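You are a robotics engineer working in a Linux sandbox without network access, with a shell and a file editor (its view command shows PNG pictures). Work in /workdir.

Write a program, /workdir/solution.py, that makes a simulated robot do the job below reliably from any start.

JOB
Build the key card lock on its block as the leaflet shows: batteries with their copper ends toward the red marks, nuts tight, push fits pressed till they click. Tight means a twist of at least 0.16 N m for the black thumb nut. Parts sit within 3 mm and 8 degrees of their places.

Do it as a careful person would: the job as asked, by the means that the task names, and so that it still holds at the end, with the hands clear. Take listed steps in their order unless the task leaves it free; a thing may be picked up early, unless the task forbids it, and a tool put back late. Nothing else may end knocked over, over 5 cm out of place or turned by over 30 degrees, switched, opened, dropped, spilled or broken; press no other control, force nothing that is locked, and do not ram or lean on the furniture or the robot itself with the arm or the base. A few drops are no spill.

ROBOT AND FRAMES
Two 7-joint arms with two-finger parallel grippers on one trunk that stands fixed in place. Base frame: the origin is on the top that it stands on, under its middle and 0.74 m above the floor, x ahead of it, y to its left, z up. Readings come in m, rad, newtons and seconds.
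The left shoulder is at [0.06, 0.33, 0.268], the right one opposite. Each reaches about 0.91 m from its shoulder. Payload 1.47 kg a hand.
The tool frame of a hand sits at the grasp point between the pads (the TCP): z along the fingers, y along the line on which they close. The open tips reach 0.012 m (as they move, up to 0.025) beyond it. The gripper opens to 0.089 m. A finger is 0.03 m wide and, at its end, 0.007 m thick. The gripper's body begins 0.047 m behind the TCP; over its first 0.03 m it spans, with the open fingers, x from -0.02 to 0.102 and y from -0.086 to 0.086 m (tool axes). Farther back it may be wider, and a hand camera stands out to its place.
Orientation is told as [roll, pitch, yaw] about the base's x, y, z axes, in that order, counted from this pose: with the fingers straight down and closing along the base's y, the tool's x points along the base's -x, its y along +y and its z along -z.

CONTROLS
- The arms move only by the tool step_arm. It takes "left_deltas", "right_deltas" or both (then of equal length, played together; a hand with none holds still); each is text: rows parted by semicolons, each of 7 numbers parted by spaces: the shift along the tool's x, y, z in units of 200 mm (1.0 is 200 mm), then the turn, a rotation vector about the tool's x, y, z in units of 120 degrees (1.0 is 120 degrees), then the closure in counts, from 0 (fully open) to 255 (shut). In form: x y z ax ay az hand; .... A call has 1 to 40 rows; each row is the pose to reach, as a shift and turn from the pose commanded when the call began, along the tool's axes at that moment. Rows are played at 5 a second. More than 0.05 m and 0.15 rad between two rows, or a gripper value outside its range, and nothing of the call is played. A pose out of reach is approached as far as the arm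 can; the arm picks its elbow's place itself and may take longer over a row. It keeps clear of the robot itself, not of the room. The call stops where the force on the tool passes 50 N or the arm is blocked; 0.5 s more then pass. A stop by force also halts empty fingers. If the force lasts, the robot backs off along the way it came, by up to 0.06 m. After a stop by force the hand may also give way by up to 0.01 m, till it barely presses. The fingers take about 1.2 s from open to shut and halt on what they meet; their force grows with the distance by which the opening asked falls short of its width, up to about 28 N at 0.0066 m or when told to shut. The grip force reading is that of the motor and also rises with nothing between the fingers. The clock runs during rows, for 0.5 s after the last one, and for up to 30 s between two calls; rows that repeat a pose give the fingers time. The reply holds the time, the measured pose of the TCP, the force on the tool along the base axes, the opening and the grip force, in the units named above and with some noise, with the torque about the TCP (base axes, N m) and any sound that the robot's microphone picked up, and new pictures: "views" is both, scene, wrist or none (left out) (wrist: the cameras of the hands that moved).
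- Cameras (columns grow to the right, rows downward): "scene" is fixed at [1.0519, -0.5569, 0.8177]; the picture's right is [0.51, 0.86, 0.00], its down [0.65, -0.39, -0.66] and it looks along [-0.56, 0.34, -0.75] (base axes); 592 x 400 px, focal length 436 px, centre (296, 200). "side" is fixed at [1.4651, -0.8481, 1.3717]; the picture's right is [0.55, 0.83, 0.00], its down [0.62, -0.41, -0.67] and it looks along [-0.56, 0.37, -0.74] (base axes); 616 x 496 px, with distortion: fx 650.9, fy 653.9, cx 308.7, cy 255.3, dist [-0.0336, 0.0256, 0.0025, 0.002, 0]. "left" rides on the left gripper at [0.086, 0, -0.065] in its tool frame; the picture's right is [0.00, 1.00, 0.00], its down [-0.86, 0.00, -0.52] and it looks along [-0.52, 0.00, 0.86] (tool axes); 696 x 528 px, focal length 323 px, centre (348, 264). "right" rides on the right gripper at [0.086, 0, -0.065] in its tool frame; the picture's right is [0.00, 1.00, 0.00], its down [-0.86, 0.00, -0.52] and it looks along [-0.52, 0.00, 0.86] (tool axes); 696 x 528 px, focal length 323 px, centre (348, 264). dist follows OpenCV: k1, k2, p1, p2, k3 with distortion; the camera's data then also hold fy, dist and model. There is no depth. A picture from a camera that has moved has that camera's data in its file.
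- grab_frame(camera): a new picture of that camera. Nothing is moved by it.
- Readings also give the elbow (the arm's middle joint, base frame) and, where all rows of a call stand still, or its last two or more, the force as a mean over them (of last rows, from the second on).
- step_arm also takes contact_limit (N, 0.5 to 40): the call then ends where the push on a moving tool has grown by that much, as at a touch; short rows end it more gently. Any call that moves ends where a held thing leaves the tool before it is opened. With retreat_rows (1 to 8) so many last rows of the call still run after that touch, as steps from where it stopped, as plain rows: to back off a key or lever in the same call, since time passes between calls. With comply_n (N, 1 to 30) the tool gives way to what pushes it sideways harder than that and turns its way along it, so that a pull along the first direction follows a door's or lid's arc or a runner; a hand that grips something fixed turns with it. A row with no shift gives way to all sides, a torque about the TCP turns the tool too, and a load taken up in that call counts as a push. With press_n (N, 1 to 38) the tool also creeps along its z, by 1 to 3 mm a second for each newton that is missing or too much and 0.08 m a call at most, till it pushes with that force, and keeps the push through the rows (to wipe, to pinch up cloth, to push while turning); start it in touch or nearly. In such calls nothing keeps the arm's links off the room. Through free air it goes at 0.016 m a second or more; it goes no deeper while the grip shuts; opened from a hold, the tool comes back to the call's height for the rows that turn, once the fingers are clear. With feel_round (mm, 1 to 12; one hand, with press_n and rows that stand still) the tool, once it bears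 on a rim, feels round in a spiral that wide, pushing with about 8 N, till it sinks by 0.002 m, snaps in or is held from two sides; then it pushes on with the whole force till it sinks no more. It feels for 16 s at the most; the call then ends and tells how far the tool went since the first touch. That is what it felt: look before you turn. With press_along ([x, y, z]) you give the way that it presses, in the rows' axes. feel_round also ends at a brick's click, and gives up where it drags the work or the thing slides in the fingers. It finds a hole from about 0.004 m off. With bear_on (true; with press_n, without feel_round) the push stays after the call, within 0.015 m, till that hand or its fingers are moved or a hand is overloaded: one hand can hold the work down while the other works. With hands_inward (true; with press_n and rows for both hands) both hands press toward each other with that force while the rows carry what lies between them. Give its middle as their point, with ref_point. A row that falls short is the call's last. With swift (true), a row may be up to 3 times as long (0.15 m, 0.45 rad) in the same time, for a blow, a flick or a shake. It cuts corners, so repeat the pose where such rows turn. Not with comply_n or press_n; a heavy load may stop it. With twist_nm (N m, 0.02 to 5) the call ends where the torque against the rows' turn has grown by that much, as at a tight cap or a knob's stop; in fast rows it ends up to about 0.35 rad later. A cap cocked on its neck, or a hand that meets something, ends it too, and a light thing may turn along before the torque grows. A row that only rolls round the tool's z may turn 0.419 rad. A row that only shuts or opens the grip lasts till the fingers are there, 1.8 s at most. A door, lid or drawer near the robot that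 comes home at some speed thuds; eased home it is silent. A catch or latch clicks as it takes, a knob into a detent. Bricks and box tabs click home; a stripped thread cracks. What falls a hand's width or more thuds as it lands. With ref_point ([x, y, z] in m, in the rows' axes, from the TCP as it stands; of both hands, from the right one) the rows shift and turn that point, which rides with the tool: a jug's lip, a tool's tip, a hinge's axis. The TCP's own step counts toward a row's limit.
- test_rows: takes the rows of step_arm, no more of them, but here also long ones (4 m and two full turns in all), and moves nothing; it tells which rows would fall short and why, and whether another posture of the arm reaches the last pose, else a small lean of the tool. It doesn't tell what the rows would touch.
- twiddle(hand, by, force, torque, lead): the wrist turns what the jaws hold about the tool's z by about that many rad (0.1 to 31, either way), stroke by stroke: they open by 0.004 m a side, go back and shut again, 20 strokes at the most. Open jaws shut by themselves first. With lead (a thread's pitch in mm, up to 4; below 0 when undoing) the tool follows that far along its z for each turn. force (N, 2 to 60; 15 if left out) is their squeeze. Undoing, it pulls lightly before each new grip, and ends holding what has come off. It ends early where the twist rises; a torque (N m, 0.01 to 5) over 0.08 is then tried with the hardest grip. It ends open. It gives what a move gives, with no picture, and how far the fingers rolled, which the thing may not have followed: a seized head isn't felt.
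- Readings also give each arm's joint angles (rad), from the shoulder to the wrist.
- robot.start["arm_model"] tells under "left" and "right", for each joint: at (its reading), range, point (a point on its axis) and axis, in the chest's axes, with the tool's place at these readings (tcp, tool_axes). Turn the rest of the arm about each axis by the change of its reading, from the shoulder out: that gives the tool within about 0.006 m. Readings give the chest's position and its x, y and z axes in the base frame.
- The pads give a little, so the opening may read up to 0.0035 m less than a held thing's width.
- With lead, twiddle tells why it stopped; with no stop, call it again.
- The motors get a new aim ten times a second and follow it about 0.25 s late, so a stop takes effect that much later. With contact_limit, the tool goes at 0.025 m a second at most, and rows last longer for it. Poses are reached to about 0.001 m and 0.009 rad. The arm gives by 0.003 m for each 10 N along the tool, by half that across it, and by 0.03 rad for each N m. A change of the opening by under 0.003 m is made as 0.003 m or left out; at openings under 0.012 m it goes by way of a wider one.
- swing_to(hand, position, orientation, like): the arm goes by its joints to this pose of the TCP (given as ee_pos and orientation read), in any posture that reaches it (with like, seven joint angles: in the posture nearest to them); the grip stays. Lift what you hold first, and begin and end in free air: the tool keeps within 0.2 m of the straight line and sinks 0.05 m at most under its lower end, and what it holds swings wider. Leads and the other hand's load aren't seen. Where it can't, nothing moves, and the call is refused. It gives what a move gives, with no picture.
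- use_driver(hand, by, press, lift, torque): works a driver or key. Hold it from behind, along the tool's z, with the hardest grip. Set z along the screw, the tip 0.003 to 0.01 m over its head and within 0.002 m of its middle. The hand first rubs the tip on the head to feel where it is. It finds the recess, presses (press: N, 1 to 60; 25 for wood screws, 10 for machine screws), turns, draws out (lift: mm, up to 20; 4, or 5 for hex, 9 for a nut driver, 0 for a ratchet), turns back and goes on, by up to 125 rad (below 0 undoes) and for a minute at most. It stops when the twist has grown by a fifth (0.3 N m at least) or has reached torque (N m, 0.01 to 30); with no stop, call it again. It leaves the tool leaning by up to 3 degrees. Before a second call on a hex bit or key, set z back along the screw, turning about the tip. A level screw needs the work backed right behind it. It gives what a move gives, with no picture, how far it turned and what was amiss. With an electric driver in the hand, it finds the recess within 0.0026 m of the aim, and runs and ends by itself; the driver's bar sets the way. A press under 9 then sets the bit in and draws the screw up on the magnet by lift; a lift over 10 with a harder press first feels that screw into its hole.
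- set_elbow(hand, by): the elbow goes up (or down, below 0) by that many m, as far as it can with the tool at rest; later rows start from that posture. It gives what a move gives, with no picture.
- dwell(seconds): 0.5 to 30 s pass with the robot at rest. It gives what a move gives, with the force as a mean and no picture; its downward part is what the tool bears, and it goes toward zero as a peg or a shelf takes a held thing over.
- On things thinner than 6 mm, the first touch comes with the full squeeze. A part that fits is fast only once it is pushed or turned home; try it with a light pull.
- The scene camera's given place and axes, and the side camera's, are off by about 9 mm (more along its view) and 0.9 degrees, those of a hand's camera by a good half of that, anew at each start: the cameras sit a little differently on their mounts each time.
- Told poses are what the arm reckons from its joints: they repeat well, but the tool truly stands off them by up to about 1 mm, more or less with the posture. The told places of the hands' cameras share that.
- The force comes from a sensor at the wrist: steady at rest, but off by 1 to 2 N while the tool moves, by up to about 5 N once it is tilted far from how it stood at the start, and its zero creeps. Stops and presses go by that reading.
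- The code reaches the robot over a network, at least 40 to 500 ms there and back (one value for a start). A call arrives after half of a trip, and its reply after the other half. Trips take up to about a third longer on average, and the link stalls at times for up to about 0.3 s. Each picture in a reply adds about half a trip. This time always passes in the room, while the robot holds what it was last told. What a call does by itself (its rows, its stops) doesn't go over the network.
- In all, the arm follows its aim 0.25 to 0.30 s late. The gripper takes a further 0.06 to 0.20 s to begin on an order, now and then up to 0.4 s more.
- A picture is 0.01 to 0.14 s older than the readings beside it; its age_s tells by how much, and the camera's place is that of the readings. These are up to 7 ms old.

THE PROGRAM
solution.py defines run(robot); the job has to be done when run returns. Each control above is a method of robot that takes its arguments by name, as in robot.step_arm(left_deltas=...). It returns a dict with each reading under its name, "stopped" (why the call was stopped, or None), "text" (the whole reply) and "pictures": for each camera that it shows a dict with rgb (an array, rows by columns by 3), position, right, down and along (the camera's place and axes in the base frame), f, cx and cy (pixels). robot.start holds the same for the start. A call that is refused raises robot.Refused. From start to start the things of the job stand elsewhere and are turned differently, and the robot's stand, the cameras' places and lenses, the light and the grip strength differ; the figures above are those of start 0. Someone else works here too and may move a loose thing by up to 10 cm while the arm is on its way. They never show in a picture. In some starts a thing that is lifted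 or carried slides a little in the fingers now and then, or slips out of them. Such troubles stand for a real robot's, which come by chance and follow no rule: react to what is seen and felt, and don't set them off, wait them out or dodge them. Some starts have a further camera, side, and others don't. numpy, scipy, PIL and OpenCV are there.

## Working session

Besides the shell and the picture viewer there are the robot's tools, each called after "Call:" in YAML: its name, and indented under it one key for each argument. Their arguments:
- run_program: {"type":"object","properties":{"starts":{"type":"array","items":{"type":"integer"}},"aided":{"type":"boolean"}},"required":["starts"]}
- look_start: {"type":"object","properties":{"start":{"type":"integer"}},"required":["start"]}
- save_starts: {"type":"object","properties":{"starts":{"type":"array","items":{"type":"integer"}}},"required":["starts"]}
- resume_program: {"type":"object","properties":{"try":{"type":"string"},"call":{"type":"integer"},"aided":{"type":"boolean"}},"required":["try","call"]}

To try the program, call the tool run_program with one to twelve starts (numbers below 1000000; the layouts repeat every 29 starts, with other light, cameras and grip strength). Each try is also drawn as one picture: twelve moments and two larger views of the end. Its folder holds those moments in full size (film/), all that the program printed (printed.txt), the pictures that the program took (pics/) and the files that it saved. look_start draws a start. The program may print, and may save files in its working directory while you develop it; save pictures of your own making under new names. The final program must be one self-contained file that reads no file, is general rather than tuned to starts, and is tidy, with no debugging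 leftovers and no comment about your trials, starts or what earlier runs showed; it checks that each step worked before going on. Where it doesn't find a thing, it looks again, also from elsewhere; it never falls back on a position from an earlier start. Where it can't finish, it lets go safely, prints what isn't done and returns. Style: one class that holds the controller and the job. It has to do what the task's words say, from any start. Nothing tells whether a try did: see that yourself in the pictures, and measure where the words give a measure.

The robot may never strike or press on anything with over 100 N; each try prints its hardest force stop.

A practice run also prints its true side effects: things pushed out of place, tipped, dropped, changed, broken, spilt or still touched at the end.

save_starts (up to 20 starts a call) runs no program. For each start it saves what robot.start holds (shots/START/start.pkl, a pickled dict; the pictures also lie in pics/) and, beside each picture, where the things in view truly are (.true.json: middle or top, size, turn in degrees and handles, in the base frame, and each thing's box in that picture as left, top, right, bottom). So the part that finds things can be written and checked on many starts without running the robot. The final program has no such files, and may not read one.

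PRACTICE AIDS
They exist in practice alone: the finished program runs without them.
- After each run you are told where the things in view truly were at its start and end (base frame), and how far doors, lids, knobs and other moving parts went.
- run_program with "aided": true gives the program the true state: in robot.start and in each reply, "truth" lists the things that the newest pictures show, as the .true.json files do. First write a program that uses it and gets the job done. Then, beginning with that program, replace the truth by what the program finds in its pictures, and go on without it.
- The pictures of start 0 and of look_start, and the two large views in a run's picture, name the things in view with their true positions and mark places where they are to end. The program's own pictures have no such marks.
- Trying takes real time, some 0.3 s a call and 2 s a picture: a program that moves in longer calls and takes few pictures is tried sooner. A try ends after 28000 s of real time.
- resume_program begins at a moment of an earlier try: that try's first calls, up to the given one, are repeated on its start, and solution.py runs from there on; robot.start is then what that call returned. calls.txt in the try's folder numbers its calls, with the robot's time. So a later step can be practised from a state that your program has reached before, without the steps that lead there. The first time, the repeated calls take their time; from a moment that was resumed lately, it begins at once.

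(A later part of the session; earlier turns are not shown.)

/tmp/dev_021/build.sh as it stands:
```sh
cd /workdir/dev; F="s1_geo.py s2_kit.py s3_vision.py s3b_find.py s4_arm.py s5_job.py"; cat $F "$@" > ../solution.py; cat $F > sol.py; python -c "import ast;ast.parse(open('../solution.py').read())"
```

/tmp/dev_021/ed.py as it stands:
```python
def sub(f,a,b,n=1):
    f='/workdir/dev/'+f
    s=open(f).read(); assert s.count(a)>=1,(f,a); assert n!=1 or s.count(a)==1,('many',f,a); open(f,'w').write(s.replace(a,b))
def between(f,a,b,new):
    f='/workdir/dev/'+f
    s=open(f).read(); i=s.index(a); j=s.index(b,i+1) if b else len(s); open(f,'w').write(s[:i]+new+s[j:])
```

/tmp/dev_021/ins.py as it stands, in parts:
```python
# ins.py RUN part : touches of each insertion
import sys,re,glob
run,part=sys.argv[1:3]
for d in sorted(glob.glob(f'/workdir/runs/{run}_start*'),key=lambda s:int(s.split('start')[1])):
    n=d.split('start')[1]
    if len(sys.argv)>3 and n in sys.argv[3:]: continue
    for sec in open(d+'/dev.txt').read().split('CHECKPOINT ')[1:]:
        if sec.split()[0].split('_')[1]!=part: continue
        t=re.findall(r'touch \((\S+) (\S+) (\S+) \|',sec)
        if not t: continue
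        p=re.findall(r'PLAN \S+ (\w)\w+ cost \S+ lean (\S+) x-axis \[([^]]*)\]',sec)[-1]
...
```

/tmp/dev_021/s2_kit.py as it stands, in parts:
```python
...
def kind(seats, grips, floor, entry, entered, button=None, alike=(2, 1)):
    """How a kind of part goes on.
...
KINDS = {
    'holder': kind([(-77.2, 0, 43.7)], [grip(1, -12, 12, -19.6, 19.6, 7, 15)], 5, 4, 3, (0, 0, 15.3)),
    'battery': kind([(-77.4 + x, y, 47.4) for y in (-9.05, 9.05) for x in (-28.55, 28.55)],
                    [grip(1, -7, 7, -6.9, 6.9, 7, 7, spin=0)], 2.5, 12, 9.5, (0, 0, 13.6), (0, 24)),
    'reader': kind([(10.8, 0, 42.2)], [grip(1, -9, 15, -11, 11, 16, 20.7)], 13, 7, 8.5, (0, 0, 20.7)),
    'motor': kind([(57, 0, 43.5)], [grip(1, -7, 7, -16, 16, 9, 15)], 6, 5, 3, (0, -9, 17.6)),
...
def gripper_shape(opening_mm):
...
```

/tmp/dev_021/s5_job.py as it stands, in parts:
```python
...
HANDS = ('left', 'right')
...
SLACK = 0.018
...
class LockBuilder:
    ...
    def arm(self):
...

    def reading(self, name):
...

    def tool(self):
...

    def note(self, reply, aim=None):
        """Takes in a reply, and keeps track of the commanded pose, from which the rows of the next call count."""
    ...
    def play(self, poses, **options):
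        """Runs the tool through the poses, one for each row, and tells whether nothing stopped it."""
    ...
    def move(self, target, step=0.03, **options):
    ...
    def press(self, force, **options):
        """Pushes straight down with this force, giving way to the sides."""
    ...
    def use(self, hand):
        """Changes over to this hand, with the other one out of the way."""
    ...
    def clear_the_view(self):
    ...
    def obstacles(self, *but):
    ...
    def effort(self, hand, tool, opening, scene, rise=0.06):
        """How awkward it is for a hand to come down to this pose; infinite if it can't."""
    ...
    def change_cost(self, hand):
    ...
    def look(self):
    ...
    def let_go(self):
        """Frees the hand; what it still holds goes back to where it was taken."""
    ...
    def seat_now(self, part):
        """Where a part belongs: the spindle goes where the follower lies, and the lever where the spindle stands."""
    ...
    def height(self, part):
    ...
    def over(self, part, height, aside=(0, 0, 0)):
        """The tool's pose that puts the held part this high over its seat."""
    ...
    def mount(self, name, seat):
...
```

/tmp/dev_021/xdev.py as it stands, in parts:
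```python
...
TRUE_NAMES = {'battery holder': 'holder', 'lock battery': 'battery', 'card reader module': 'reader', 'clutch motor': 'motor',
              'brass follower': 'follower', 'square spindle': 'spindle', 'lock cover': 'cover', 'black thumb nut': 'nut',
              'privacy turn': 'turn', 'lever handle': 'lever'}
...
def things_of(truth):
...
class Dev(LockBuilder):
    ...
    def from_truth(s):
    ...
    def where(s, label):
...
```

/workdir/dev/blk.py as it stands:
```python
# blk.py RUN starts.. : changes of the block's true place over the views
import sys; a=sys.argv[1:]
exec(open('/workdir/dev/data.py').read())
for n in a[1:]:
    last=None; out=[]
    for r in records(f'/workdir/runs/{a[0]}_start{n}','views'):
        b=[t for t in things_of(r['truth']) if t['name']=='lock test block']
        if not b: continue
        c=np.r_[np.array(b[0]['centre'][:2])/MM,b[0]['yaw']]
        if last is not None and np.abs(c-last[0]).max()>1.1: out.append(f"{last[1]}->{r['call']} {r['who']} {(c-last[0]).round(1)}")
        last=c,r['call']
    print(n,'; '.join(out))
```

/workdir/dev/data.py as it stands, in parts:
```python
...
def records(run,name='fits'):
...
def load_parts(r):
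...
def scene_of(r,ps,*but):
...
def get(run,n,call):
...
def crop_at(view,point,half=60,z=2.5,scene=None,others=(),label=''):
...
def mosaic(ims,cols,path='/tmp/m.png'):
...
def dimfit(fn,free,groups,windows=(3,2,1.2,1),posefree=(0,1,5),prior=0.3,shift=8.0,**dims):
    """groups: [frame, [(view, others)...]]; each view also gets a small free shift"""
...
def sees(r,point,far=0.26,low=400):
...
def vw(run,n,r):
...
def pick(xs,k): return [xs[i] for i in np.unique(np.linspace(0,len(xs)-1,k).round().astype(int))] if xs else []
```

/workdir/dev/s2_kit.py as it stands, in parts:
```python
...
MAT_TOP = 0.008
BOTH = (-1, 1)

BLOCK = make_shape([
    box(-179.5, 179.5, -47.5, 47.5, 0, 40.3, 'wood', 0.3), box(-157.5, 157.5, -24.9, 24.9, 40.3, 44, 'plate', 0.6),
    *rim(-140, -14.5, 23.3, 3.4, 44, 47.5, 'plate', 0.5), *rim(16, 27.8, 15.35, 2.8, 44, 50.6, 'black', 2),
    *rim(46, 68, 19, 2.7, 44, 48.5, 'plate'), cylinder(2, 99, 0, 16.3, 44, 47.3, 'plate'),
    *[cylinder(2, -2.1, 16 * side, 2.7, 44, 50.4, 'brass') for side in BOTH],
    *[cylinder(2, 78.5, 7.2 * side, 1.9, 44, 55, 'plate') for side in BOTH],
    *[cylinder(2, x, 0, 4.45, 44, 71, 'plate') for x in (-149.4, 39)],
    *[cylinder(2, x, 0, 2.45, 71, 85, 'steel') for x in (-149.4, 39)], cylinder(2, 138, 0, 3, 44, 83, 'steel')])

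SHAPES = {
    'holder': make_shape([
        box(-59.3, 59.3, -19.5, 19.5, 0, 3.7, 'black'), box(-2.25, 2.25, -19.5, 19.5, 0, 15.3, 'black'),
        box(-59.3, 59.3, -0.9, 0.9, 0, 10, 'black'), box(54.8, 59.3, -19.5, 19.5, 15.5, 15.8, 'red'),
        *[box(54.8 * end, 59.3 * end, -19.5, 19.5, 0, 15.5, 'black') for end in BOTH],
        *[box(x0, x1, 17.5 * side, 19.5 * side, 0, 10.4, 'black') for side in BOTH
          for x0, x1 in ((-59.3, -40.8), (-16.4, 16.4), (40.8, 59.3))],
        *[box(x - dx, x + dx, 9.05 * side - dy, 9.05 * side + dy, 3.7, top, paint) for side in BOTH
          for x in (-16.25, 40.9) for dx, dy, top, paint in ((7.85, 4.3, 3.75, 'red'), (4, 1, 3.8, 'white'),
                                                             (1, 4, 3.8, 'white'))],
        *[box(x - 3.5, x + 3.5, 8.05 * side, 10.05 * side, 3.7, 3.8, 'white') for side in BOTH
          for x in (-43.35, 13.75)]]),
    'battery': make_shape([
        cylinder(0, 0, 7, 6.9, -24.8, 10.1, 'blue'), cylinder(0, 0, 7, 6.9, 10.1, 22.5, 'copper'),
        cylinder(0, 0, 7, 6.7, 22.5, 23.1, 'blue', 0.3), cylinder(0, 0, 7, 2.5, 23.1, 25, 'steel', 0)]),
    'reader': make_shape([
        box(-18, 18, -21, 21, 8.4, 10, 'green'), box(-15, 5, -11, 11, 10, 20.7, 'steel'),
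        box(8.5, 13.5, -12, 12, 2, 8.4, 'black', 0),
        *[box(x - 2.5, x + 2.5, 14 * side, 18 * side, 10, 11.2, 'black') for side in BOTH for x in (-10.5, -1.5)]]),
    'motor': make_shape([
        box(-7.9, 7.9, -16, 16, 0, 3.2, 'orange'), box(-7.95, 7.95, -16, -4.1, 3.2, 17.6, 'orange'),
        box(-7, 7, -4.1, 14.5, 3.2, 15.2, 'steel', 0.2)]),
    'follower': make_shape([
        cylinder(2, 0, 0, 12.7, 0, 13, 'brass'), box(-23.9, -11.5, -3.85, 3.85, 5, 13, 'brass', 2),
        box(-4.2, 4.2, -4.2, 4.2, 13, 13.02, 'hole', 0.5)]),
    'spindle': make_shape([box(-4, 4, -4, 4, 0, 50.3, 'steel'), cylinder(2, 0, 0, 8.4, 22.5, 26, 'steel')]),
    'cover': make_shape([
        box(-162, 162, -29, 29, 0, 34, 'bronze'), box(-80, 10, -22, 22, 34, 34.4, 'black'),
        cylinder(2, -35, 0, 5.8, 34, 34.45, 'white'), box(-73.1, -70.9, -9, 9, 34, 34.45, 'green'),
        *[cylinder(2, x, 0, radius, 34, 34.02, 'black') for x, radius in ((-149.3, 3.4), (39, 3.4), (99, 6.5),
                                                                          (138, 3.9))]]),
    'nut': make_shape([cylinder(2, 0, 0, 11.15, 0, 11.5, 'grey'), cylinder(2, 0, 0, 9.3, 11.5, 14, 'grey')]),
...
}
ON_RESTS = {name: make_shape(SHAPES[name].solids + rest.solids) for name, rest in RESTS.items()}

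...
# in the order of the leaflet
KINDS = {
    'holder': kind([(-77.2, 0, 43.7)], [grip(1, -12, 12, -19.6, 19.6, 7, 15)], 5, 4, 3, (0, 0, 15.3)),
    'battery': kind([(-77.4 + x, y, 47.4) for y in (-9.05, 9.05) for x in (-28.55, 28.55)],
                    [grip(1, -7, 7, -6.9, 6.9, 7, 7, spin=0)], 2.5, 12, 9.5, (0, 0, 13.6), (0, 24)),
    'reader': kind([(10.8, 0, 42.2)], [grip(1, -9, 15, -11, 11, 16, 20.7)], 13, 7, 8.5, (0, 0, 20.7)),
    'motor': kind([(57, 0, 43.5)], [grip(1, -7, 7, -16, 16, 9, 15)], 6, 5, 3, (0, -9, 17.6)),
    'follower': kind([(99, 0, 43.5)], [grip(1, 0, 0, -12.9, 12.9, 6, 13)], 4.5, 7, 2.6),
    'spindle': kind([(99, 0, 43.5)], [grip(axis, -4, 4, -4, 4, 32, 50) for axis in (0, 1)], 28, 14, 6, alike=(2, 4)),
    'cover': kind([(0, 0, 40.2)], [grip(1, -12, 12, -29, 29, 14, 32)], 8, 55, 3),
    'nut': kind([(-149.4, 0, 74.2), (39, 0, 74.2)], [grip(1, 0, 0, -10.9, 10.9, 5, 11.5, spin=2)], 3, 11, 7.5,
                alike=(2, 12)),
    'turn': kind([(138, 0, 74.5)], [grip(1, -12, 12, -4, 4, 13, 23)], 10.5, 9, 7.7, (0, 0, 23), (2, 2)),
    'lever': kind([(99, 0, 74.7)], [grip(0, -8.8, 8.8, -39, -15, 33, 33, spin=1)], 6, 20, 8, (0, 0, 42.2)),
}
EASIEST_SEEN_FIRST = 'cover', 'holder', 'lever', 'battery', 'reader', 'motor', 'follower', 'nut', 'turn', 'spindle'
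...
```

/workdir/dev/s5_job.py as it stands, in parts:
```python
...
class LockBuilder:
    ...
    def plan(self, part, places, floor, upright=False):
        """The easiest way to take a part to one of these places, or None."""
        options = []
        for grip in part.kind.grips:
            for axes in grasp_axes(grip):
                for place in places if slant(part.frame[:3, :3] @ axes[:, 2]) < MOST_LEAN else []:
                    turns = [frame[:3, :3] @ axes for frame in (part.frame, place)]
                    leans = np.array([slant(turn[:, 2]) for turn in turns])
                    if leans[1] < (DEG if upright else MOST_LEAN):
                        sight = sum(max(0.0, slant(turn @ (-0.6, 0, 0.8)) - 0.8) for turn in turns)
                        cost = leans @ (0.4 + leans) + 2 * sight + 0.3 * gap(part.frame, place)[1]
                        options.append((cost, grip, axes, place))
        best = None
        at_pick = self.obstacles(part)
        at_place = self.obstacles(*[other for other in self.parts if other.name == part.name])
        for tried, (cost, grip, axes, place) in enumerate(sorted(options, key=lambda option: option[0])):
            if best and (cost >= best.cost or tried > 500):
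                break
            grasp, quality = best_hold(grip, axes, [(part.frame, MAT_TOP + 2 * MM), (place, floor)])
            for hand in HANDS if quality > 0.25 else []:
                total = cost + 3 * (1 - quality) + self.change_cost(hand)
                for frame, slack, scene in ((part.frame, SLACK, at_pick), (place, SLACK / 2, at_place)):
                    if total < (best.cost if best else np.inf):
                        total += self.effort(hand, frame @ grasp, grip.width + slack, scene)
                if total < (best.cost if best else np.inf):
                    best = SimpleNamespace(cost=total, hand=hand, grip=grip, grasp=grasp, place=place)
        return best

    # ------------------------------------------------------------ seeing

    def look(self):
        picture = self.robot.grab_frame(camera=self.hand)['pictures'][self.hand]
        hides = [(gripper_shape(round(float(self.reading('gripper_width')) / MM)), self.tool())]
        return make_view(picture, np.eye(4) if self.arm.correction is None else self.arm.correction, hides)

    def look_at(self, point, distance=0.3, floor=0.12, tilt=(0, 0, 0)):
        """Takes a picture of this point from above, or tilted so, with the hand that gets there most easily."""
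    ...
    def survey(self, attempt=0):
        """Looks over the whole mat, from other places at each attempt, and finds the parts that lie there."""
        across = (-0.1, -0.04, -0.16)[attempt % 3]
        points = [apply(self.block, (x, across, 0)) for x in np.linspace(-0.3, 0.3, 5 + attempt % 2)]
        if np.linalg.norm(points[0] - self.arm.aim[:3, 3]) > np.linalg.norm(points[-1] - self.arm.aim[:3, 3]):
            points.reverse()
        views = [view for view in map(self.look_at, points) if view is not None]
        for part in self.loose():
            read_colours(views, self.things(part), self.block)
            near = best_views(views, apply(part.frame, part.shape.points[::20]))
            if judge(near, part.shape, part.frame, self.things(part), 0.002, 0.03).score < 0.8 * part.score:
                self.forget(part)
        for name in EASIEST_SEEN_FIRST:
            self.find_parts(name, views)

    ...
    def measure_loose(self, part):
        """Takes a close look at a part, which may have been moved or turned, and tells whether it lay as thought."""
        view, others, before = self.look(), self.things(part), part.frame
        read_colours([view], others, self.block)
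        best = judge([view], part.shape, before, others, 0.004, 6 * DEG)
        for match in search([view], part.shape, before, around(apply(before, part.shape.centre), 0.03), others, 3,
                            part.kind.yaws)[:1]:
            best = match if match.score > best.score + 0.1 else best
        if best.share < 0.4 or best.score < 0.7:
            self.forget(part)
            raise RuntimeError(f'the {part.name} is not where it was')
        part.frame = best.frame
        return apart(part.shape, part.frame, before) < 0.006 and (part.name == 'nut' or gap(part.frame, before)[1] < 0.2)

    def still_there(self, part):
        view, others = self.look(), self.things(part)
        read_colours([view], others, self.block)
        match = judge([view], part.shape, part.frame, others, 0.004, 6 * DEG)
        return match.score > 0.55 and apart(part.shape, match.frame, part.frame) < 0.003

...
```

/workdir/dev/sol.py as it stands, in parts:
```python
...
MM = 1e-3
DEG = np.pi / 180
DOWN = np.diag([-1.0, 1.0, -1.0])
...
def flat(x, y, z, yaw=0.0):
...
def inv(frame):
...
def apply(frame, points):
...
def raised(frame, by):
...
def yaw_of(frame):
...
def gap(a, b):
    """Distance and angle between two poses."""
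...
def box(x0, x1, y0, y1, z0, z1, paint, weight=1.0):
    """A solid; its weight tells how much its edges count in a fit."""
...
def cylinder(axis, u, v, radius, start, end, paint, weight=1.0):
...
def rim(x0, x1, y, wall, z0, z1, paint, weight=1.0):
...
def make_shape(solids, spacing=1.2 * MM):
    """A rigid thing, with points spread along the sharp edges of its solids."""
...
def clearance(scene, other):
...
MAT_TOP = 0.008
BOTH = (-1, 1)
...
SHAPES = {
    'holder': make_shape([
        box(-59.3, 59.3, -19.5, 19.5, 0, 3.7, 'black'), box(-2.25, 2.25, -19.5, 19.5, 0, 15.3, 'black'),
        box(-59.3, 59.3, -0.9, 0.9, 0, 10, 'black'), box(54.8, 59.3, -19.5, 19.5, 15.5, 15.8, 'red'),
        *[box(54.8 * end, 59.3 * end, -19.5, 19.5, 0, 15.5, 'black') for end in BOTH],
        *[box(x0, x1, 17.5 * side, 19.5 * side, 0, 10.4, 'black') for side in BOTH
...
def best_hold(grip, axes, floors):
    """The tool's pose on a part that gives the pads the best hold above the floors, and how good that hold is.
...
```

View /tmp/m.png

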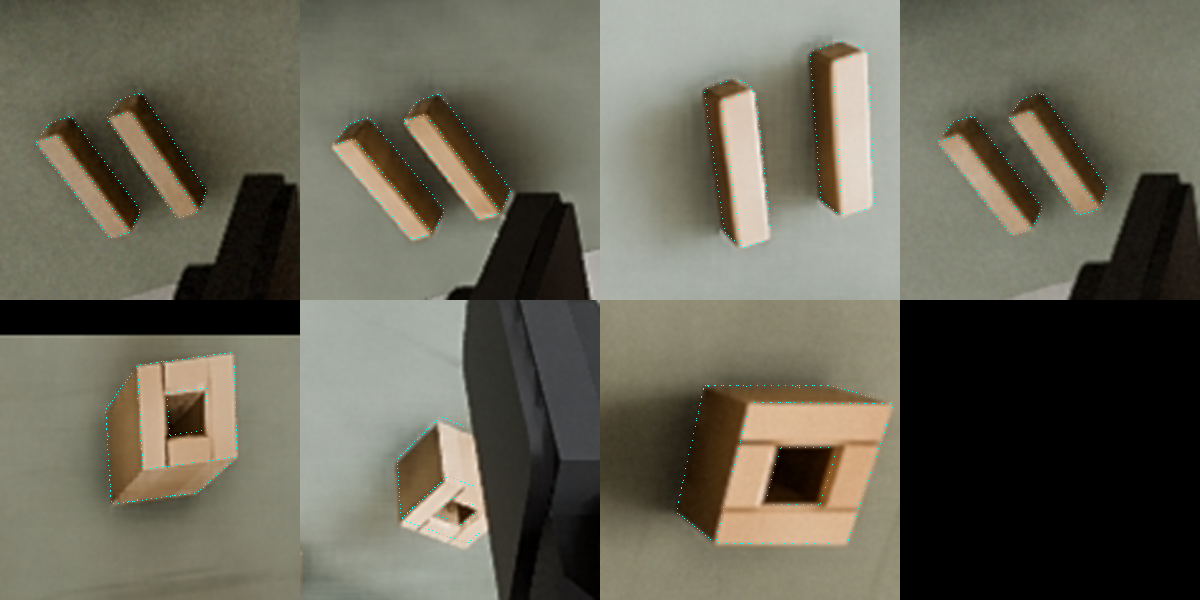

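```bash
cd /workdir && cat > /tmp/l6.py <<'E'
exec(open('/workdir/dev/data.py').read())
import collections
S=collections.defaultdict(list); L=collections.defaultdict(list); sz={}; BO=[]
for n in (1,2,4,5,7,20,22,24,26):
    R=records(f'/workdir/runs/021_start{n}','views'); done=set(); bo=[]
    for r in R[11:]:
        b=[t for t in things_of(r['truth']) if t['name']=='lock test block']
        if not b: continue
        B=r['block'].copy(); B=flat(*b[0]['centre'][:2],MAT_TOP,yaw_of(B)); bo.append(apply(inv(r['block']),b[0]['centre'])/MM)
        for t in things_of(r['truth']):
            nm=TRUE_NAMES.get(t['name']); c=apply(inv(B),t['centre'])/MM
            sz.setdefault(t['name'],t['size'])
            for i,p in enumerate(r['parts']):
                if p['name']==nm and p['seat'] is not None and np.linalg.norm(apply(p['seat'],SHAPES[nm].centre)/MM-c)<5:
                    key=nm,*np.round(apply(p['seat'],SHAPES[nm].centre)/MM,1)
                    if key not in done: done.add(key); S[key].append(c)
    BO.append(np.median(bo,0)); print(n,'true block centre in mine',BO[-1],'yaw',round(yaw_of(R[20]['block'])/DEG))
for k in S: print(k[0],np.array(k[1:]),len(S[k]),np.mean(S[k],0),np.std(S[k],0))
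print(sz)
E
python /tmp/l6.py; cat > /tmp/l7.py <<'E'
exec(open('/workdir/dev/data.py').read())
def block(wx=179.5,wy=47.5,wz=40.3,px=157.5,py=24.9,pz=44,h0=-140,h1=-14.5,hy=23.3,hw=3.4,hz=47.5,s0=16,s1=27.8,sy=15.35,sw=2.8,sz=50.6,m0=46,m1=68,my=19,mw=2.7,mz=48.5,rx=99,rr=16.3,rz=47.3,ox=-2.1,oz=50.4,qx=78.5,qy=7.2,qz=55,t0=-149.4,t1=39,tr=4.45,tz=71,ur=2.45,uz=85,vx=138,vr=3,vz=83):
    return [box(-wx,wx,-wy,wy,0,wz,'wood',.3),box(-px,px,-py,py,wz,pz,'plate',.6),*rim(h0,h1,hy,hw,pz,hz,'plate',.5),*rim(s0,s1,sy,sw,pz,sz,'black',2),*rim(m0,m1,my,mw,pz,mz,'plate'),cylinder(2,rx,0,rr,pz,rz,'plate'),
      *[cylinder(2,ox,16*s,2.7,pz,oz,'brass') for s in BOTH],*[cylinder(2,qx,qy*s,1.9,pz,qz,'plate') for s in BOTH],*[cylinder(2,x,0,tr,pz,tz,'plate') for x in(t0,t1)],*[cylinder(2,x,0,ur,tz,uz,'steel') for x in(t0,t1)],cylinder(2,vx,0,vr,pz,vz,'steel')]
def cover(x=162,y=29,z=34,p0=-80,p1=10,py=22,pz=34.4,dx=-35,dr=5.8,g=-72,gy=9,a=-149.3,b=39,c=99,e=138,ra=3.4,rc=6.5,re=3.9):
    return [box(-x,x,-y,y,0,z,'bronze'),box(p0,p1,-py,py,z,pz,'black'),cylinder(2,dx,0,dr,z,pz+.05,'white'),box(g-1.1,g+1.1,-gy,gy,z,pz+.05,'green'),*[cylinder(2,u,0,r,z,z+.02,'black') for u,r in((a,ra),(b,ra),(c,rc),(e,re))]]
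def loose_groups(name,k=8,far=.33):
    G=[]
    for n in (1,2,4,5,7,20,22,24,26):
        R=records(f'/workdir/runs/021_start{n}','views'); i0=next(i for i,r in enumerate(R) if r['parts'])
        for p0 in [p for p in R[i0]['parts'] if p['name']==name][:2]:
            c=apply(p0['frame'],SHAPES[name].centre); rs=[]
            for r in R[i0-5:]:
                ts=[t for t in things_of(r['truth']) if TRUE_NAMES.get(t['name'])==name]
                if r['held'] and r['held']['name']==name and np.linalg.norm(r['tool'][:2,3]-c[:2])<.05 or (n==20 and r['call']>132): break
                if sees(r,c,far) and any(np.linalg.norm(t['centre']-c)<.003 for t in ts): rs.append(r)
            if len(rs)>1: G.append([p0['frame'],[(vw('021',n,r),[s for s in scene_of(rr,load_parts(rr)) if not(s[0] is SHAPES[name] and gap(s[1],p0['frame'])[0]<.02)]) for r in pick(rs,k) for rr in [r if r['parts'] else R[i0]]]])
    print(name,[len(g[1]) for g in G]); return G
def names(fn): return list(inspect.signature(fn).parameters)
if __name__=='__main__' and len(sys.argv)>1:
  if sys.argv[1]=='b':
    G=[]
    for n in (1,2,4,5,7,9,20,22,24,26):
        R=records(f'/workdir/runs/021_start{n}','views'); i0=next(i for i,r in enumerate(R) if r['parts']); h=R[1]['hand']
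        r1=[r for r in R[5:] if r['hand']==h and r['who']=='look_at'][0]; C=inv(r1['told'])@r1['camera']; vs=[]
        for r in R[:i0]:
            if r['hand']==h: v=vw('021',n,r); v.camera=v.told@C; vs.append((v,scene_of(R[i0],load_parts(R[i0]))[1:]))
        G.append([r1['block'],vs[1:5]+vs[6:9]])
    dimfit(block,names(block),G,(2,1.2,1))
  else: dimfit(cover,names(cover),loose_groups('cover',10),(2,1.2,1))
E
python /tmp/l7.py b & python /tmp/l7.py c; wait
```

```text
1 true block centre in mine [ 0.35 -0.48 42.82] yaw 9
2 true block centre in mine [-0.31 -0.04 43.  ] yaw -4
4 true block centre in mine [ 0.68  0.84 43.05] yaw 7
5 true block centre in mine [ 0.65 -0.27 42.87] yaw -5
7 true block centre in mine [ 0.43  0.09 42.92] yaw -13
20 true block centre in mine [-0.23  0.41 42.7 ] yaw 96
22 true block centre in mine [-0.09 -1.27 42.94] yaw 164
24 true block centre in mine [-0.92  0.37 43.04] yaw 1
26 true block centre in mine [ 0.71 -0.1  43.01] yaw -6
holder [-77.2  -0.   51.6] 9 [-76.97   0.08  51.  ] [0.51 0.51 0.  ]
battery [-105.8   -9.    54.4] 2 [-105.3    -8.84   54.  ] [0.58 0.21 0.  ]
battery [-48.8  -9.   54.4] 3 [-48.95  -8.86  54.  ] [0.42 0.6  0.  ]
battery [-105.9    9.1   54.4] 2 [-104.89    8.95   54.  ] [0.   0.42 0.  ]
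battery [-48.8   9.1  54.4] 7 [-48.73   9.15  54.  ] [0.38 0.37 0.  ]
reader [10.8 -0.  53.5] 4 [10.95  0.84 53.5 ] [0.45 0.36 0.5 ]
motor [57.  -0.  52.3] 9 [56.93  0.17 52.  ] [0.36 0.52 0.  ]
follower [93.4  0.  50. ] 9 [93.47  0.26 50.33] [0.52 0.39 0.94]
cover [-0.   0.  57.4] 9 [-0.02  0.18 57.11] [0.45 0.81 0.31]
nut [-149.4    0.    81.2] 7 [-149.06    0.1    81.  ] [0.25 0.41 0.  ]
nut [39.  -0.  81.2] 8 [38.83  0.09 81.  ] [0.45 0.39 0.  ]
turn [138.   0.  86.] 9 [137.69  -0.19  86.  ] [0.23 0.45 0.  ]
battery [-105.8   -9.1   54.4] 4 [-105.2    -9.19   54.  ] [0.36 0.2  0.  ]
battery [-48.8  -9.1  54.4] 3 [-48.34  -8.76  54.  ] [0.13 0.29 0.  ]
battery [-105.9    9.    54.4] 3 [-104.67    8.99   54.  ] [0.24 0.23 0.  ]
battery [-48.7   9.1  54.4] 2 [-48.1    9.59  54.  ] [0.27 0.08 0.  ]
spindle [99.   0.  68.7] 2 [99.1   1.61 68.  ] [0.14 1.11 0.  ]
reader [10.8 -0.  53.6] 2 [10.52 -0.22 53.5 ] [0.52 0.06 0.5 ]
battery [-105.9   -9.1   54.4] 2 [-105.61   -9.32   54.  ] [0.05 0.38 0.  ]
battery [-105.8    9.    54.4] 2 [-105.91    9.27   54.  ] [0.22 0.07 0.  ]
battery [-48.7  -9.   54.4] 1 [-48.26  -8.69  54.  ] [0. 0. 0.]
battery [-105.8    9.1   54.4] 1 [-104.69    8.3    54.  ] [0. 0. 0.]
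spindle [99.  -0.  68.6] 3 [98.91  0.52 68.  ] [0.98 0.26 0.  ]
battery [-105.9   -9.    54.4] 1 [-104.54   -8.97   54.  ] [0. 0. 0.]
battery [-48.7  -9.1  54.4] 2 [-48.82  -8.92  54.  ] [0.33 0.32 0.  ]
{'lock test block': [0.36, 0.096, 0.085], 'brass follower': [0.037, 0.026, 0.013], 'square spindle': [0.017, 0.017, 0.051], 'lock cover': [0.324, 0.058, 0.034], 'battery holder': [0.118, 0.039, 0.016], 'lock battery': [0.05, 0.014, 0.014], 'card reader module': [0.036, 0.042, 0.019], 'clutch motor': [0.016, 0.032, 0.018], 'black thumb nut': [0.022, 0.022, 0.014], 'lever handle': [0.024, 0.122, 0.042], 'privacy turn': [0.026, 0.025, 0.023], 'door lock kit board': [0.8, 0.33, 0.032], 'door lock leaflet': [0.42, 0.193, 0.265]}
cover [10, 10, 10, 10, 10, 9, 10, 10, 10]
cover med 0.44 x=162.02(0.08), y=28.85(0.03), z=34.55(0.06), p0=-79.76(0.08), p1=9.87(0.08), py=21.78(0.03), pz=35.03(0.06), dx=-34.94(0.09), dr=5.89(0.04), g=-71.82(0.09), gy=8.90(0.14), a=-149.14(0.11), b=39.24(0.09), c=99.21(0.09), e=138.29(0.12), ra=3.24(0.03), rc=6.40(0.05), re=3.80(0.07)
block med 0.43 wx=179.37(0.10), wy=47.32(0.05), wz=40.58(0.12), px=157.74(0.09), py=25.00(0.04), pz=43.92(0.08), h0=-140.29(0.15), h1=-14.41(0.10), hy=23.62(0.06), hw=3.54(0.07), hz=47.62(0.11), s0=16.28(0.08), s1=27.89(0.09), sy=15.21(0.05), sw=2.74(0.08), sz=50.75(0.10), m0=46.21(0.14), m1=67.86(0.12), my=18.92(0.08), mw=2.52(0.13), mz=48.19(0.13), rx=98.99(0.15), rr=16.26(0.12), rz=47.31(0.24), ox=-2.01(0.10), oz=50.50(0.16), qx=78.65(0.14), qy=7.17(0.13), qz=55.37(0.30), t0=-149.18(0.12), t1=39.04(0.10), tr=4.40(0.06), tz=71.61(0.18), ur=2.33(0.06), uz=84.94(0.22), vx=138.05(0.10), vr=2.92(0.06), vz=83.03(0.28)
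```

```bash
cd /workdir && cat > /tmp/l8.py <<'E'
import sys; a=sys.argv[1:]; sys.argv=sys.argv[:1]
exec(open('/tmp/l7.py').read())
vw0=vw
def vw(*x):
    v=vw0(*x); v.camera=raised(v.camera,-0.65*MM); return v
def holder(L=59.3,W=19.5,e=54.8,top=15.5,fl=3.7,m=2.25,mt=15.3,sw=17.5,st=10.4,n0=16.4,n1=40.8,p0=-16.25,p1=40.9,py=9.05,m0=-43.35,m1=13.75,dx=7.85,dy=4.3):
    return [box(-L,L,-W,W,0,fl,'black'),box(-m,m,-W,W,0,mt,'black'),box(-L,L,-.9,.9,0,10,'black'),box(e,L,-W,W,top,top+.3,'red'),*[box(e*k,L*k,-W,W,0,top,'black') for k in BOTH],
     *[box(x0,x1,sw*s,W*s,0,st,'black') for s in BOTH for x0,x1 in((-L,-n1),(-n0,n0),(n1,L))],
     *[box(x-u,x+u,py*s-v,py*s+v,fl,fl+t,p) for s in BOTH for x in(p0,p1) for u,v,t,p in((dx,dy,.05,'red'),(4,1,.1,'white'),(1,4,.1,'white'))],
     *[box(x-3.5,x+3.5,(py-1)*s,(py+1)*s,fl,fl+.1,'white') for s in BOTH for x in(m0,m1)]]
def battery(r=6.9,z=7,a=-24.8,b=10.1,c=22.5,d=23.1): return [cylinder(0,0,z,r,a,b,'blue'),cylinder(0,0,z,r,b,c,'copper'),cylinder(0,0,z,6.7,c,d,'blue',.3),cylinder(0,0,z,2.5,d,25,'steel',0)]
def reader(x=18,y=21,z=10,c0=-15,c1=5,cy=11,cz=20.7,k0=-10.5,k1=-1.5): return [box(-x,x,-y,y,z-1.6,z,'green'),box(c0,c1,-cy,cy,z,cz,'steel'),box(8.5,13.5,-12,12,2,z-1.6,'black',0),*[box(u-2.5,u+2.5,14*s,18*s,z,z+1.2,'black') for s in BOTH for u in(k0,k1)]]
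def motor(x=7.9,y=16,b=3.2,m=-4.1,t=17.6,sx=7,sy=14.5,st=15.2): return [box(-x,x,-y,y,0,b,'orange'),box(-x-.05,x+.05,-y,m,b,t,'orange'),box(-sx,sx,m,sy,b,st,'steel',.2)]
def follower(r=12.7,z=13,t=-23.9,w=3.85,h=4.2): return [cylinder(2,0,0,r,0,z,'brass'),box(t,-11.5,-w,w,5,z,'brass',2),box(-h,h,-h,h,z,z+.02,'hole',.5)]
def spindle(w=4,z=50.3,r=8.4,c0=22.5,c1=26): return [box(-w,w,-w,w,0,z,'steel'),cylinder(2,0,0,r,c0,c1,'steel')]
def nut(r=11.15,z=11.5,r2=9.3,z2=14): return [cylinder(2,0,0,r,0,z,'grey'),cylinder(2,0,0,r2,z,z2,'grey')]
def turn(r=12.8,z=9.3,x=12.5,y=3.35,t=23): return [cylinder(2,0,0,r,0,z,'steel'),box(-x,x,-y,y,z,t,'steel')]
def lever(r=11.9,z=19,r2=10,t=42.4,bz=33,br=9,by=-107.3): return [cylinder(2,0,0,r,0,z,'steel'),cylinder(2,0,0,r2,z,t,'steel'),cylinder(1,0,bz,br,by,0,'steel')]
for nm in a:
    fn=globals()[nm]; G=loose_groups(nm,7,.26)
    for g in G: g[0]=flat(*g[0][:2,3],MAT_TOP,yaw_of(g[0]))
    dimfit(fn,[k for k in names(fn) if not(nm=='battery' and k=='a')],G,(2,1.2,1))
E
python /tmp/l8.py holder battery reader motor > /tmp/a & python /tmp/l8.py follower spindle nut turn lever cover; wait; cat /tmp/a
```

```text
follower [5, 7, 2, 5, 7, 2, 7, 2]
follower med 0.42 r=12.77(0.03), z=12.97(0.13), t=-23.76(0.07), w=3.84(0.04), h=4.03(0.04)
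spindle [7, 7, 6, 7, 7, 4, 7, 7]
spindle med 0.53 w=3.99(0.02), z=49.89(0.11), r=8.27(0.03), c0=22.40(0.14), c1=26.14(0.14)
nut [7, 7, 7, 7, 7, 7, 7, 7, 7, 7, 7, 7, 7, 7, 7, 7]
nut med 0.74 r=11.15(0.01), z=11.19(0.05), r2=9.10(0.04), z2=13.61(0.06)
turn [7, 7, 5, 7, 7, 7, 7, 7]
turn med 0.59 r=12.85(0.03), z=8.85(0.08), x=12.57(0.05), y=3.22(0.03), t=22.41(0.08)
lever [7, 7, 7, 5, 7, 7]
lever med 0.54 r=11.95(0.05), z=18.94(0.16), r2=10.04(0.04), t=42.34(0.12), bz=32.98(0.12), br=8.96(0.02), by=-107.17(0.10)
cover [7, 7, 7, 7, 7, 4, 7, 7, 7]
cover med 0.39 x=161.90(0.12), y=28.83(0.03), z=34.22(0.07), p0=-79.72(0.11), p1=9.98(0.11), py=21.79(0.03), pz=34.62(0.06), dx=-34.81(0.11), dr=5.85(0.04), g=-71.69(0.11), gy=8.85(0.15), a=-148.94(0.15), b=39.30(0.11), c=99.29(0.12), e=138.33(0.14), ra=3.32(0.03), rc=6.54(0.05), re=3.93(0.07)
holder [2, 2, 2, 2, 2, 2, 2]
holder med 0.30 L=59.57(0.17), W=19.48(0.05), e=54.65(0.16), top=15.06(0.17), fl=3.64(0.27), m=1.92(0.17), mt=15.13(0.24), sw=16.79(0.14), st=10.35(0.28), n0=16.34(0.39), n1=41.01(0.35), p0=-16.05(0.29), p1=41.15(0.20), py=9.09(0.04), m0=-43.15(0.44), m1=14.02(0.29), dx=8.03(0.09), dy=4.36(0.05)
battery [2, 7, 7, 3, 7, 2, 3, 7, 7, 3, 7, 3, 7, 3, 3, 7, 7, 3]
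battery med 0.47 r=6.79(0.01), z=7.36(0.07), b=9.97(0.04), c=22.22(0.05), d=23.04(0.16)
reader [2, 2, 2, 2, 2, 6, 2, 2]
reader med 0.39 x=17.86(0.06), y=20.86(0.06), z=9.63(0.23), c0=-14.85(0.11), c1=4.44(0.10), cy=10.82(0.05), cz=20.57(0.23), k0=-10.72(0.10), k1=-1.74(0.10)
motor [5, 5, 5, 5, 5, 3, 5, 5]
motor med 0.63 x=7.90(0.03), y=15.95(0.06), b=3.68(0.49), m=-4.10(0.07), t=17.50(0.13), sx=7.14(0.08), sy=15.22(0.13), st=14.54(0.21)
```

```bash
cd /workdir && cat > /tmp/e.py <<'E'
import sys; sys.path.insert(0,'/workdir/dev')
from ed import *
between('s2_kit.py','BLOCK = make_shape','ON_RESTS =','''BLOCK = make_shape([
    box(-179.4, 179.4, -47.35, 47.35, 0, 39.9, 'wood', 0.3), box(-157.8, 157.8, -25, 25, 39.9, 43.2, 'plate', 0.6),
    *rim(-140.2, -14.3, 23.6, 3.5, 43.2, 47, 'plate', 0.5), *rim(16.2, 27.85, 15.2, 2.7, 43.2, 50.05, 'black', 2),
    *rim(46.2, 67.85, 18.9, 2.5, 43.2, 47.5, 'plate'), cylinder(2, 99, 0, 16.3, 43.2, 46.7, 'plate'),
    *[cylinder(2, -2, 16 * side, 2.7, 43.2, 49.9, 'brass') for side in BOTH],
    *[cylinder(2, 78.6, 7.15 * side, 1.9, 43.2, 54.8, 'plate') for side in BOTH],
    *[cylinder(2, x, 0, 4.4, 43.2, 71, 'plate') for x in STUDS],
    *[cylinder(2, x, 0, 2.35, 71, 84.5, 'steel') for x in STUDS], cylinder(2, 138, 0, 2.95, 43.2, 82.4, 'steel')])

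SHAPES = {
    'holder': make_shape([
        box(-59.3, 59.3, -19.5, 19.5, 0, 3.7, 'black'), box(-2, 2, -19.5, 19.5, 0, 15.1, 'black'),
        box(-59.3, 59.3, -0.9, 0.9, 0, 10, 'black'), box(54.7, 59.3, -19.5, 19.5, 15.1, 15.4, 'red'),
        *[box(54.7 * end, 59.3 * end, -19.5, 19.5, 0, 15.1, 'black') for end in BOTH],
        *[box(x0, x1, 17.2 * side, 19.5 * side, 0, 10.3, 'black') for side in BOTH
          for x0, x1 in ((-59.3, -41), (-16.4, 16.4), (41, 59.3))],
        *[box(x - dx, x + dx, 9.05 * side - dy, 9.05 * side + dy, 3.7, top, paint) for side in BOTH
          for x in (-16.1, 41) for dx, dy, top, paint in ((8, 4.35, 3.75, 'red'), (4, 1, 3.8, 'white'),
                                                          (1, 4, 3.8, 'white'))],
        *[box(x - 3.5, x + 3.5, 8.05 * side, 10.05 * side, 3.7, 3.8, 'white') for side in BOTH
          for x in (-43.2, 13.9)]]),
    'battery': make_shape([
        cylinder(0, 0, 7.1, 6.85, -24.8, 10, 'blue'), cylinder(0, 0, 7.1, 6.85, 10, 22.3, 'copper'),
        cylinder(0, 0, 7.1, 6.7, 22.3, 23.05, 'blue', 0.3), cylinder(0, 0, 7.1, 2.5, 23.05, 24.8, 'steel', 0)]),
    'reader': make_shape([
        box(-17.9, 17.9, -20.9, 20.9, 8.2, 9.8, 'green'), box(-14.9, 4.6, -10.85, 10.85, 9.8, 20.6, 'steel'),
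        box(8.5, 13.5, -12, 12, 2, 8.2, 'black', 0),
        *[box(x - 2.5, x + 2.5, 14 * side, 18 * side, 9.8, 11, 'black') for side in BOTH for x in (-10.6, -1.6)]]),
    'motor': make_shape([
        box(-7.9, 7.9, -16, 16, 0, 3.2, 'orange'), box(-7.95, 7.95, -16, -4.1, 3.2, 17.5, 'orange'),
        box(-7, 7, -4.1, 15, 3.2, 14.8, 'steel', 0.2)]),
    'follower': make_shape([
        cylinder(2, 0, 0, 12.8, 0, 13, 'brass'), box(-23.8, -11.5, -3.85, 3.85, 5, 13, 'brass', 2),
        box(-4.1, 4.1, -4.1, 4.1, -0.02, 13.02, 'hole', 0.5)]),
    'spindle': make_shape([box(-4, 4, -4, 4, 0, 50.1, 'steel'), cylinder(2, 0, 0, 8.3, 22.4, 26.1, 'steel')]),
    'cover': make_shape([
        box(-161.9, 161.9, -28.85, 28.85, 0, 34.1, 'bronze'), box(-79.9, 9.8, -21.8, 21.8, 34, 34.5, 'black'),
        cylinder(2, -35, 0, 5.85, 34, 34.55, 'white'), box(-73, -70.8, -9, 9, 34, 34.55, 'green'),
        *[cylinder(2, x, 0, radius, 34, 34.12, 'black') for x, radius in zip((*STUDS, 99, 138), (3.3, 3.3, 6.5, 3.9))]]),
    'nut': make_shape([cylinder(2, 0, 0, 11.15, 0, 11.2, 'grey'), cylinder(2, 0, 0, 9.1, 11.2, 13.7, 'grey')]),
    'turn': make_shape([cylinder(2, 0, 0, 12.85, 0, 8.9, 'steel'), box(-12.55, 12.55, -3.25, 3.25, 8.9, 22.5, 'steel')]),
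    'lever': make_shape([cylinder(2, 0, 0, 11.9, 0, 19, 'steel'), cylinder(2, 0, 0, 10, 19, 42.3, 'steel'),
                         cylinder(1, 0, 33, 9, -107.2, 0, 'steel')]),
}

# the wooden rests on which some parts lie ready, in the frames of these parts
RESTS = {
    'battery': make_shape([box(15 * end, 23 * end, 7.8 * side, 10.7 * side, 0, 3, 'pine', 0.1)
                           for end in BOTH for side in BOTH]),
    'reader': make_shape([box(x - 3, x + 3, -15, 15, 0, 8, 'pine', 0.1) for x in (-14.3, 3.7)]),
    'spindle': make_shape([box(-10.7, 10.7, -10.7, 10.7, 0, 18, 'pine')]),
    'lever': make_shape([box(-15, 15, -99, -87, 0, 24, 'pine', 0.1)]),
}
''')
sub('s2_kit.py',"BOTH = (-1, 1)\n","BOTH = (-1, 1)\nSTUDS = (-149.1, 39)\n")
between('s2_kit.py','KINDS = {','EASIEST_SEEN','''KINDS = {
    'holder': kind([(-77, 0, 43.2)], [grip(1, -12, 12, -19.6, 19.6, 7, 15)], 5, 4, 3, (0, 0, 15.3)),
    'battery': kind([(-77 + x, y, 47) for y in (-9.05, 9.05) for x in (-28.4, 28.4)],
                    [grip(1, -7, 7, -6.9, 6.9, 7, 7, spin=0)], 2.5, 12, 8.5, (0, 0, 13.6), (0, 24)),
    'reader': kind([(11, 0, 42)], [grip(0, -15, 5, -11, 11, 13, 20.6)], 10.5, 7, 4.5, (0, 0, 20.7)),
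    'motor': kind([(57, 0, 43.2)], [grip(1, -7, 7, -16, 16, 9, 15)], 6, 5, 3, (0, -9, 17.6)),
    'follower': kind([(99, 0, 43.2)], [grip(1, 0, 0, -12.9, 12.9, 6, 13)], 4.5, 7, 2.6),
    'spindle': kind([(99, 0, 43.2)], [grip(axis, -4, 4, -4, 4, 32, 50) for axis in (0, 1)], 28, 14, 6, alike=(2, 4)),
    'cover': kind([(0, 0, 40)], [grip(1, -12, 12, -29, 29, 14, 32)], 8, 55, 3),
    'nut': kind([(x, 0, 74) for x in STUDS], [grip(1, 0, 0, -10.9, 10.9, 5, 11.5, spin=2)], 3, 11, 7.5, alike=(2, 12)),
    'turn': kind([(138, 0, 74.5)], [grip(1, -12, 12, -4, 4, 13, 23)], 10.5, 9, 7.7, (0, 0, 23), (2, 2)),
    'lever': kind([(99, 0, 74.5)], [grip(0, -8.8, 8.8, -39, -15, 33, 33, spin=1)], 6, 20, 8, (0, 0, 42.2)),
}
''')
between('s5_job.py','        best = None\n        at_pick','    # ------------------------------------------------------------ seeing','''        best = None
        at_pick = self.obstacles(part)
        at_place = self.obstacles(*[other for other in self.parts if other.name == part.name])
        for tried, (cost, grip, axes, place) in enumerate(sorted(options, key=lambda option: option[0])):
            if best and (cost >= best.cost or tried > 500):
                break
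            for lowest in MAT_TOP + np.array([2, 4, 7, 11]) * MM:
                grasp, quality = best_hold(grip, axes, [(part.frame, lowest), (place, floor)])
                if clearance(at_pick, [(gripper_shape(round(grip.width / MM)), part.frame @ grasp)]) > 0.9 * MM:
                    break
            else:
                continue
            for hand in HANDS if quality > 0.25 else []:
                total = cost + 3 * (1 - quality) + self.change_cost(hand)
                for frame, slack, scene in ((part.frame, SLACK, at_pick), (place, SLACK / 2, at_place)):
                    if total < (best.cost if best else np.inf):
                        total += self.effort(hand, frame @ grasp, grip.width + slack, scene)
                if total < (best.cost if best else np.inf):
                    best = SimpleNamespace(cost=total, hand=hand, grip=grip, grasp=grasp, place=place)
        return best

''')
sub('s5_job.py',"if best.share < 0.4 or best.score < 0.7:","if best.share < 0.4 or best.score < 0.6:")
sub('s5_job.py',"match.score > 0.55 and apart","match.score > 0.36 and apart")
E
python /tmp/e.py
cat > /tmp/x2.py <<'E'

def slot():
    for k in range(100):
        try: os.mkdir(f'/tmp/slots/{k}'); return k
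        except FileExistsError: pass

class X(Dev):
    def touch(s, part, x, y, top, limit=3):
        a = np.array([x, y, 0]) * MM
        s.play([raised(s.arm.aim, max(0.001, top - s.height(part)))] * 2 + [s.over(part, top, a)] * 2)
        LockBuilder.move(s, s.over(part, -0.003, a), 0.002, contact_limit=limit)
        d = inv(s.block) @ part.frame; g = inv(s.block) @ s.seat_now(part)
        return (apply(d, part.shape.centre) - apply(g, part.shape.centre)) / MM

    def scan(s, part, top, span=2.0, step=0.5):
        global log
        old, log = log, lambda *a: None
        out = []
        for ax in (0, 1):
            r = [s.touch(part, *(np.eye(2)[ax] * u), top) for u in np.arange(-span, span + .01, step)]
            out.append('SCAN %s %s: ' % (part.name, 'xy'[ax]) + ' '.join('%.1f,%.1f>%.1f' % tuple(t) for t in r))
        log = old
        for o in out: log(o)
        s.look()

    def feel(s, part, x, y, top, **k):
        log('FEEL from', s.touch(part, x, y, top))
        down = (-s.arm.aim[2, :3]).round(4).tolist(); t = s.reply['time_s']
        try: s.play([s.arm.aim] * 5, press_n=8, press_along=down, feel_round=4, **k)
        except s.robot.Refused: return
        s.where('felt %.1f s' % (s.reply['time_s'] - t)); s.look(); s.ease()

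    def ease(s):
        target = raised(s.tool(), 0.3 * MM)
        angles = Rotation.from_matrix(target[:3, :3] @ DOWN).as_euler('xyz'); t = s.reply['time_s']
        try: s.note(s.robot.swing_to(hand=s.hand, position=target[:3, 3].tolist(), orientation=angles.tolist(), like=s.reading('joint angles').tolist()))
        except s.robot.Refused: s.press(1)
        s.where('eased %.1f s' % (s.reply['time_s'] - t))

    def push_home(s):
        for force in (12, 21, 30, 38):
            if not s.clicked: s.press(force)
        s.ease()

    def insert(s, part):
        top = {'cover': 0.013}.get(part.name, part.kind.entry + 0.002)
        if part.name == 'cover': s.move(s.over(part, top), 0.004, contact_limit=3); top = max(top, s.height(part) + 0.002)
        if part.name in s.scans:
            s.scans.remove(part.name)
            s.scan(part, top)
            if part.name != 'battery':
                s.feel(part, 2, 1, top); s.feel(part, -1, -2, top)
        super().insert(part)

def run(robot):
    import traceback
    try:
        k = slot(); d = X(robot); d.clear_the_view(); d.from_truth()
        d.use(min(HANDS, key=lambda hand: np.linalg.norm(d.block[:3, 3] - d.arms[hand].points[0])))
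        names = [['holder', 'battery', 'battery', 'reader'], ['reader', 'motor', 'follower', 'spindle'], ['cover', 'turn', 'nut']][k % 3]
        d.scans = list(names)
        for i, name in enumerate(names):
            if name == 'nut': d.screw_down = lambda part: True
            try: d.mount(name, KINDS[name].seats[names[:i].count(name)])
            except RuntimeError: d.let_go()
        log('END', d.reply['time_s'])
    except Exception:
        log(traceback.format_exc()); print('EXC')
E
rm -rf /tmp/slots; mkdir -m 777 /tmp/slots; sh dev/build.sh xdev.py /tmp/x2.py; python dev/t_plan.py 7 9 | cut -c1-150 | grep -v "nut\|turn\|cover"
```

```text
== start 7
PLAN holder right cost 2.55 lean 15/15 x-axis [ 0.97 -0.   -0.26] tip [-1.55  0.    9.09] 0.3 s at 0 s
PLAN battery right cost 2.30 lean 0/0 x-axis [ 1. -0.  0.] tip [ 0.   -0.    4.25] 4.3 s at 0 s
PLAN battery right cost 1.47 lean 8/8 x-axis [ 0.99 -0.   -0.13] tip [-4.36 -0.    4.55] 4.6 s at 0 s
PLAN battery right cost 3.64 lean 22/22 x-axis [-0.92  0.    0.38] tip [-7.04  0.    8.29] 5.1 s at 0 s
PLAN battery right cost 4.83 lean 23/23 x-axis [0.92 0.   0.38] tip [7.04 0.   8.29] 5.0 s at 0 s
PLAN reader right cost 0.61 lean 0/0 x-axis [ 0. -1. -0.] tip [-5.    0.   10.55] 0.1 s at 0 s
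PLAN motor right cost 0.39 lean 0/0 x-axis [ 1. -0. -0.] tip [-0.  0.  6.] 0.0 s at 0 s
PLAN follower right cost 1.09 lean 15/15 x-axis [ 0.97 -0.    0.26] tip [12.69  0.    8.5 ] 0.1 s at 0 s
PLAN spindle right cost 0.24 lean 7/7 x-axis [ 0.99 -0.    0.13] tip [ 2.46  0.   29.98] 0.1 s at 0 s
PLAN lever right cost 1.12 lean 30/30 x-axis [ 0. -1. -0.] tip [  4.5  -27.    25.21] 0.3 s at 0 s
== start 9
PLAN holder right cost 2.40 lean 0/0 x-axis [ 1. -0. -0.] tip [-0.  0.  5.] 0.1 s at 0 s
PLAN battery right cost 1.84 lean 0/0 x-axis [ 1. -0.  0.] tip [ 0.   -0.    4.25] 2.5 s at 0 s
PLAN battery right cost 0.90 lean 0/0 x-axis [ 1. -0.  0.] tip [ 0.   -0.    4.25] 2.0 s at 0 s
PLAN battery right cost 0.90 lean 0/0 x-axis [ 1. -0.  0.] tip [ 0.   -0.    4.25] 1.4 s at 0 s
PLAN battery right cost 1.84 lean 0/0 x-axis [ 1. -0.  0.] tip [ 0.   -0.    4.25] 1.8 s at 0 s
PLAN reader right cost 0.97 lean 7/7 x-axis [ 0.   -0.99  0.13] tip [-5.   -1.58 12.47] 0.1 s at 0 s
PLAN motor left cost 1.81 lean 7/7 x-axis [-0.99  0.    0.13] tip [-4.55  0.    8.06] 0.1 s at 0 s
PLAN follower left cost 0.64 lean 8/8 x-axis [ 0.99 -0.   -0.13] tip [-11.49   0.     6.47] 0.1 s at 0 s
PLAN spindle left cost 0.00 lean 0/0 x-axis [ 0. -1. -0.] tip [ 0.  0. 29.] 0.0 s at 0 s
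PLAN lever left cost 0.00 lean 0/0 x-axis [ 0. -1. -0.] tip [  0. -27.  24.] 0.1 s at 0 s
```

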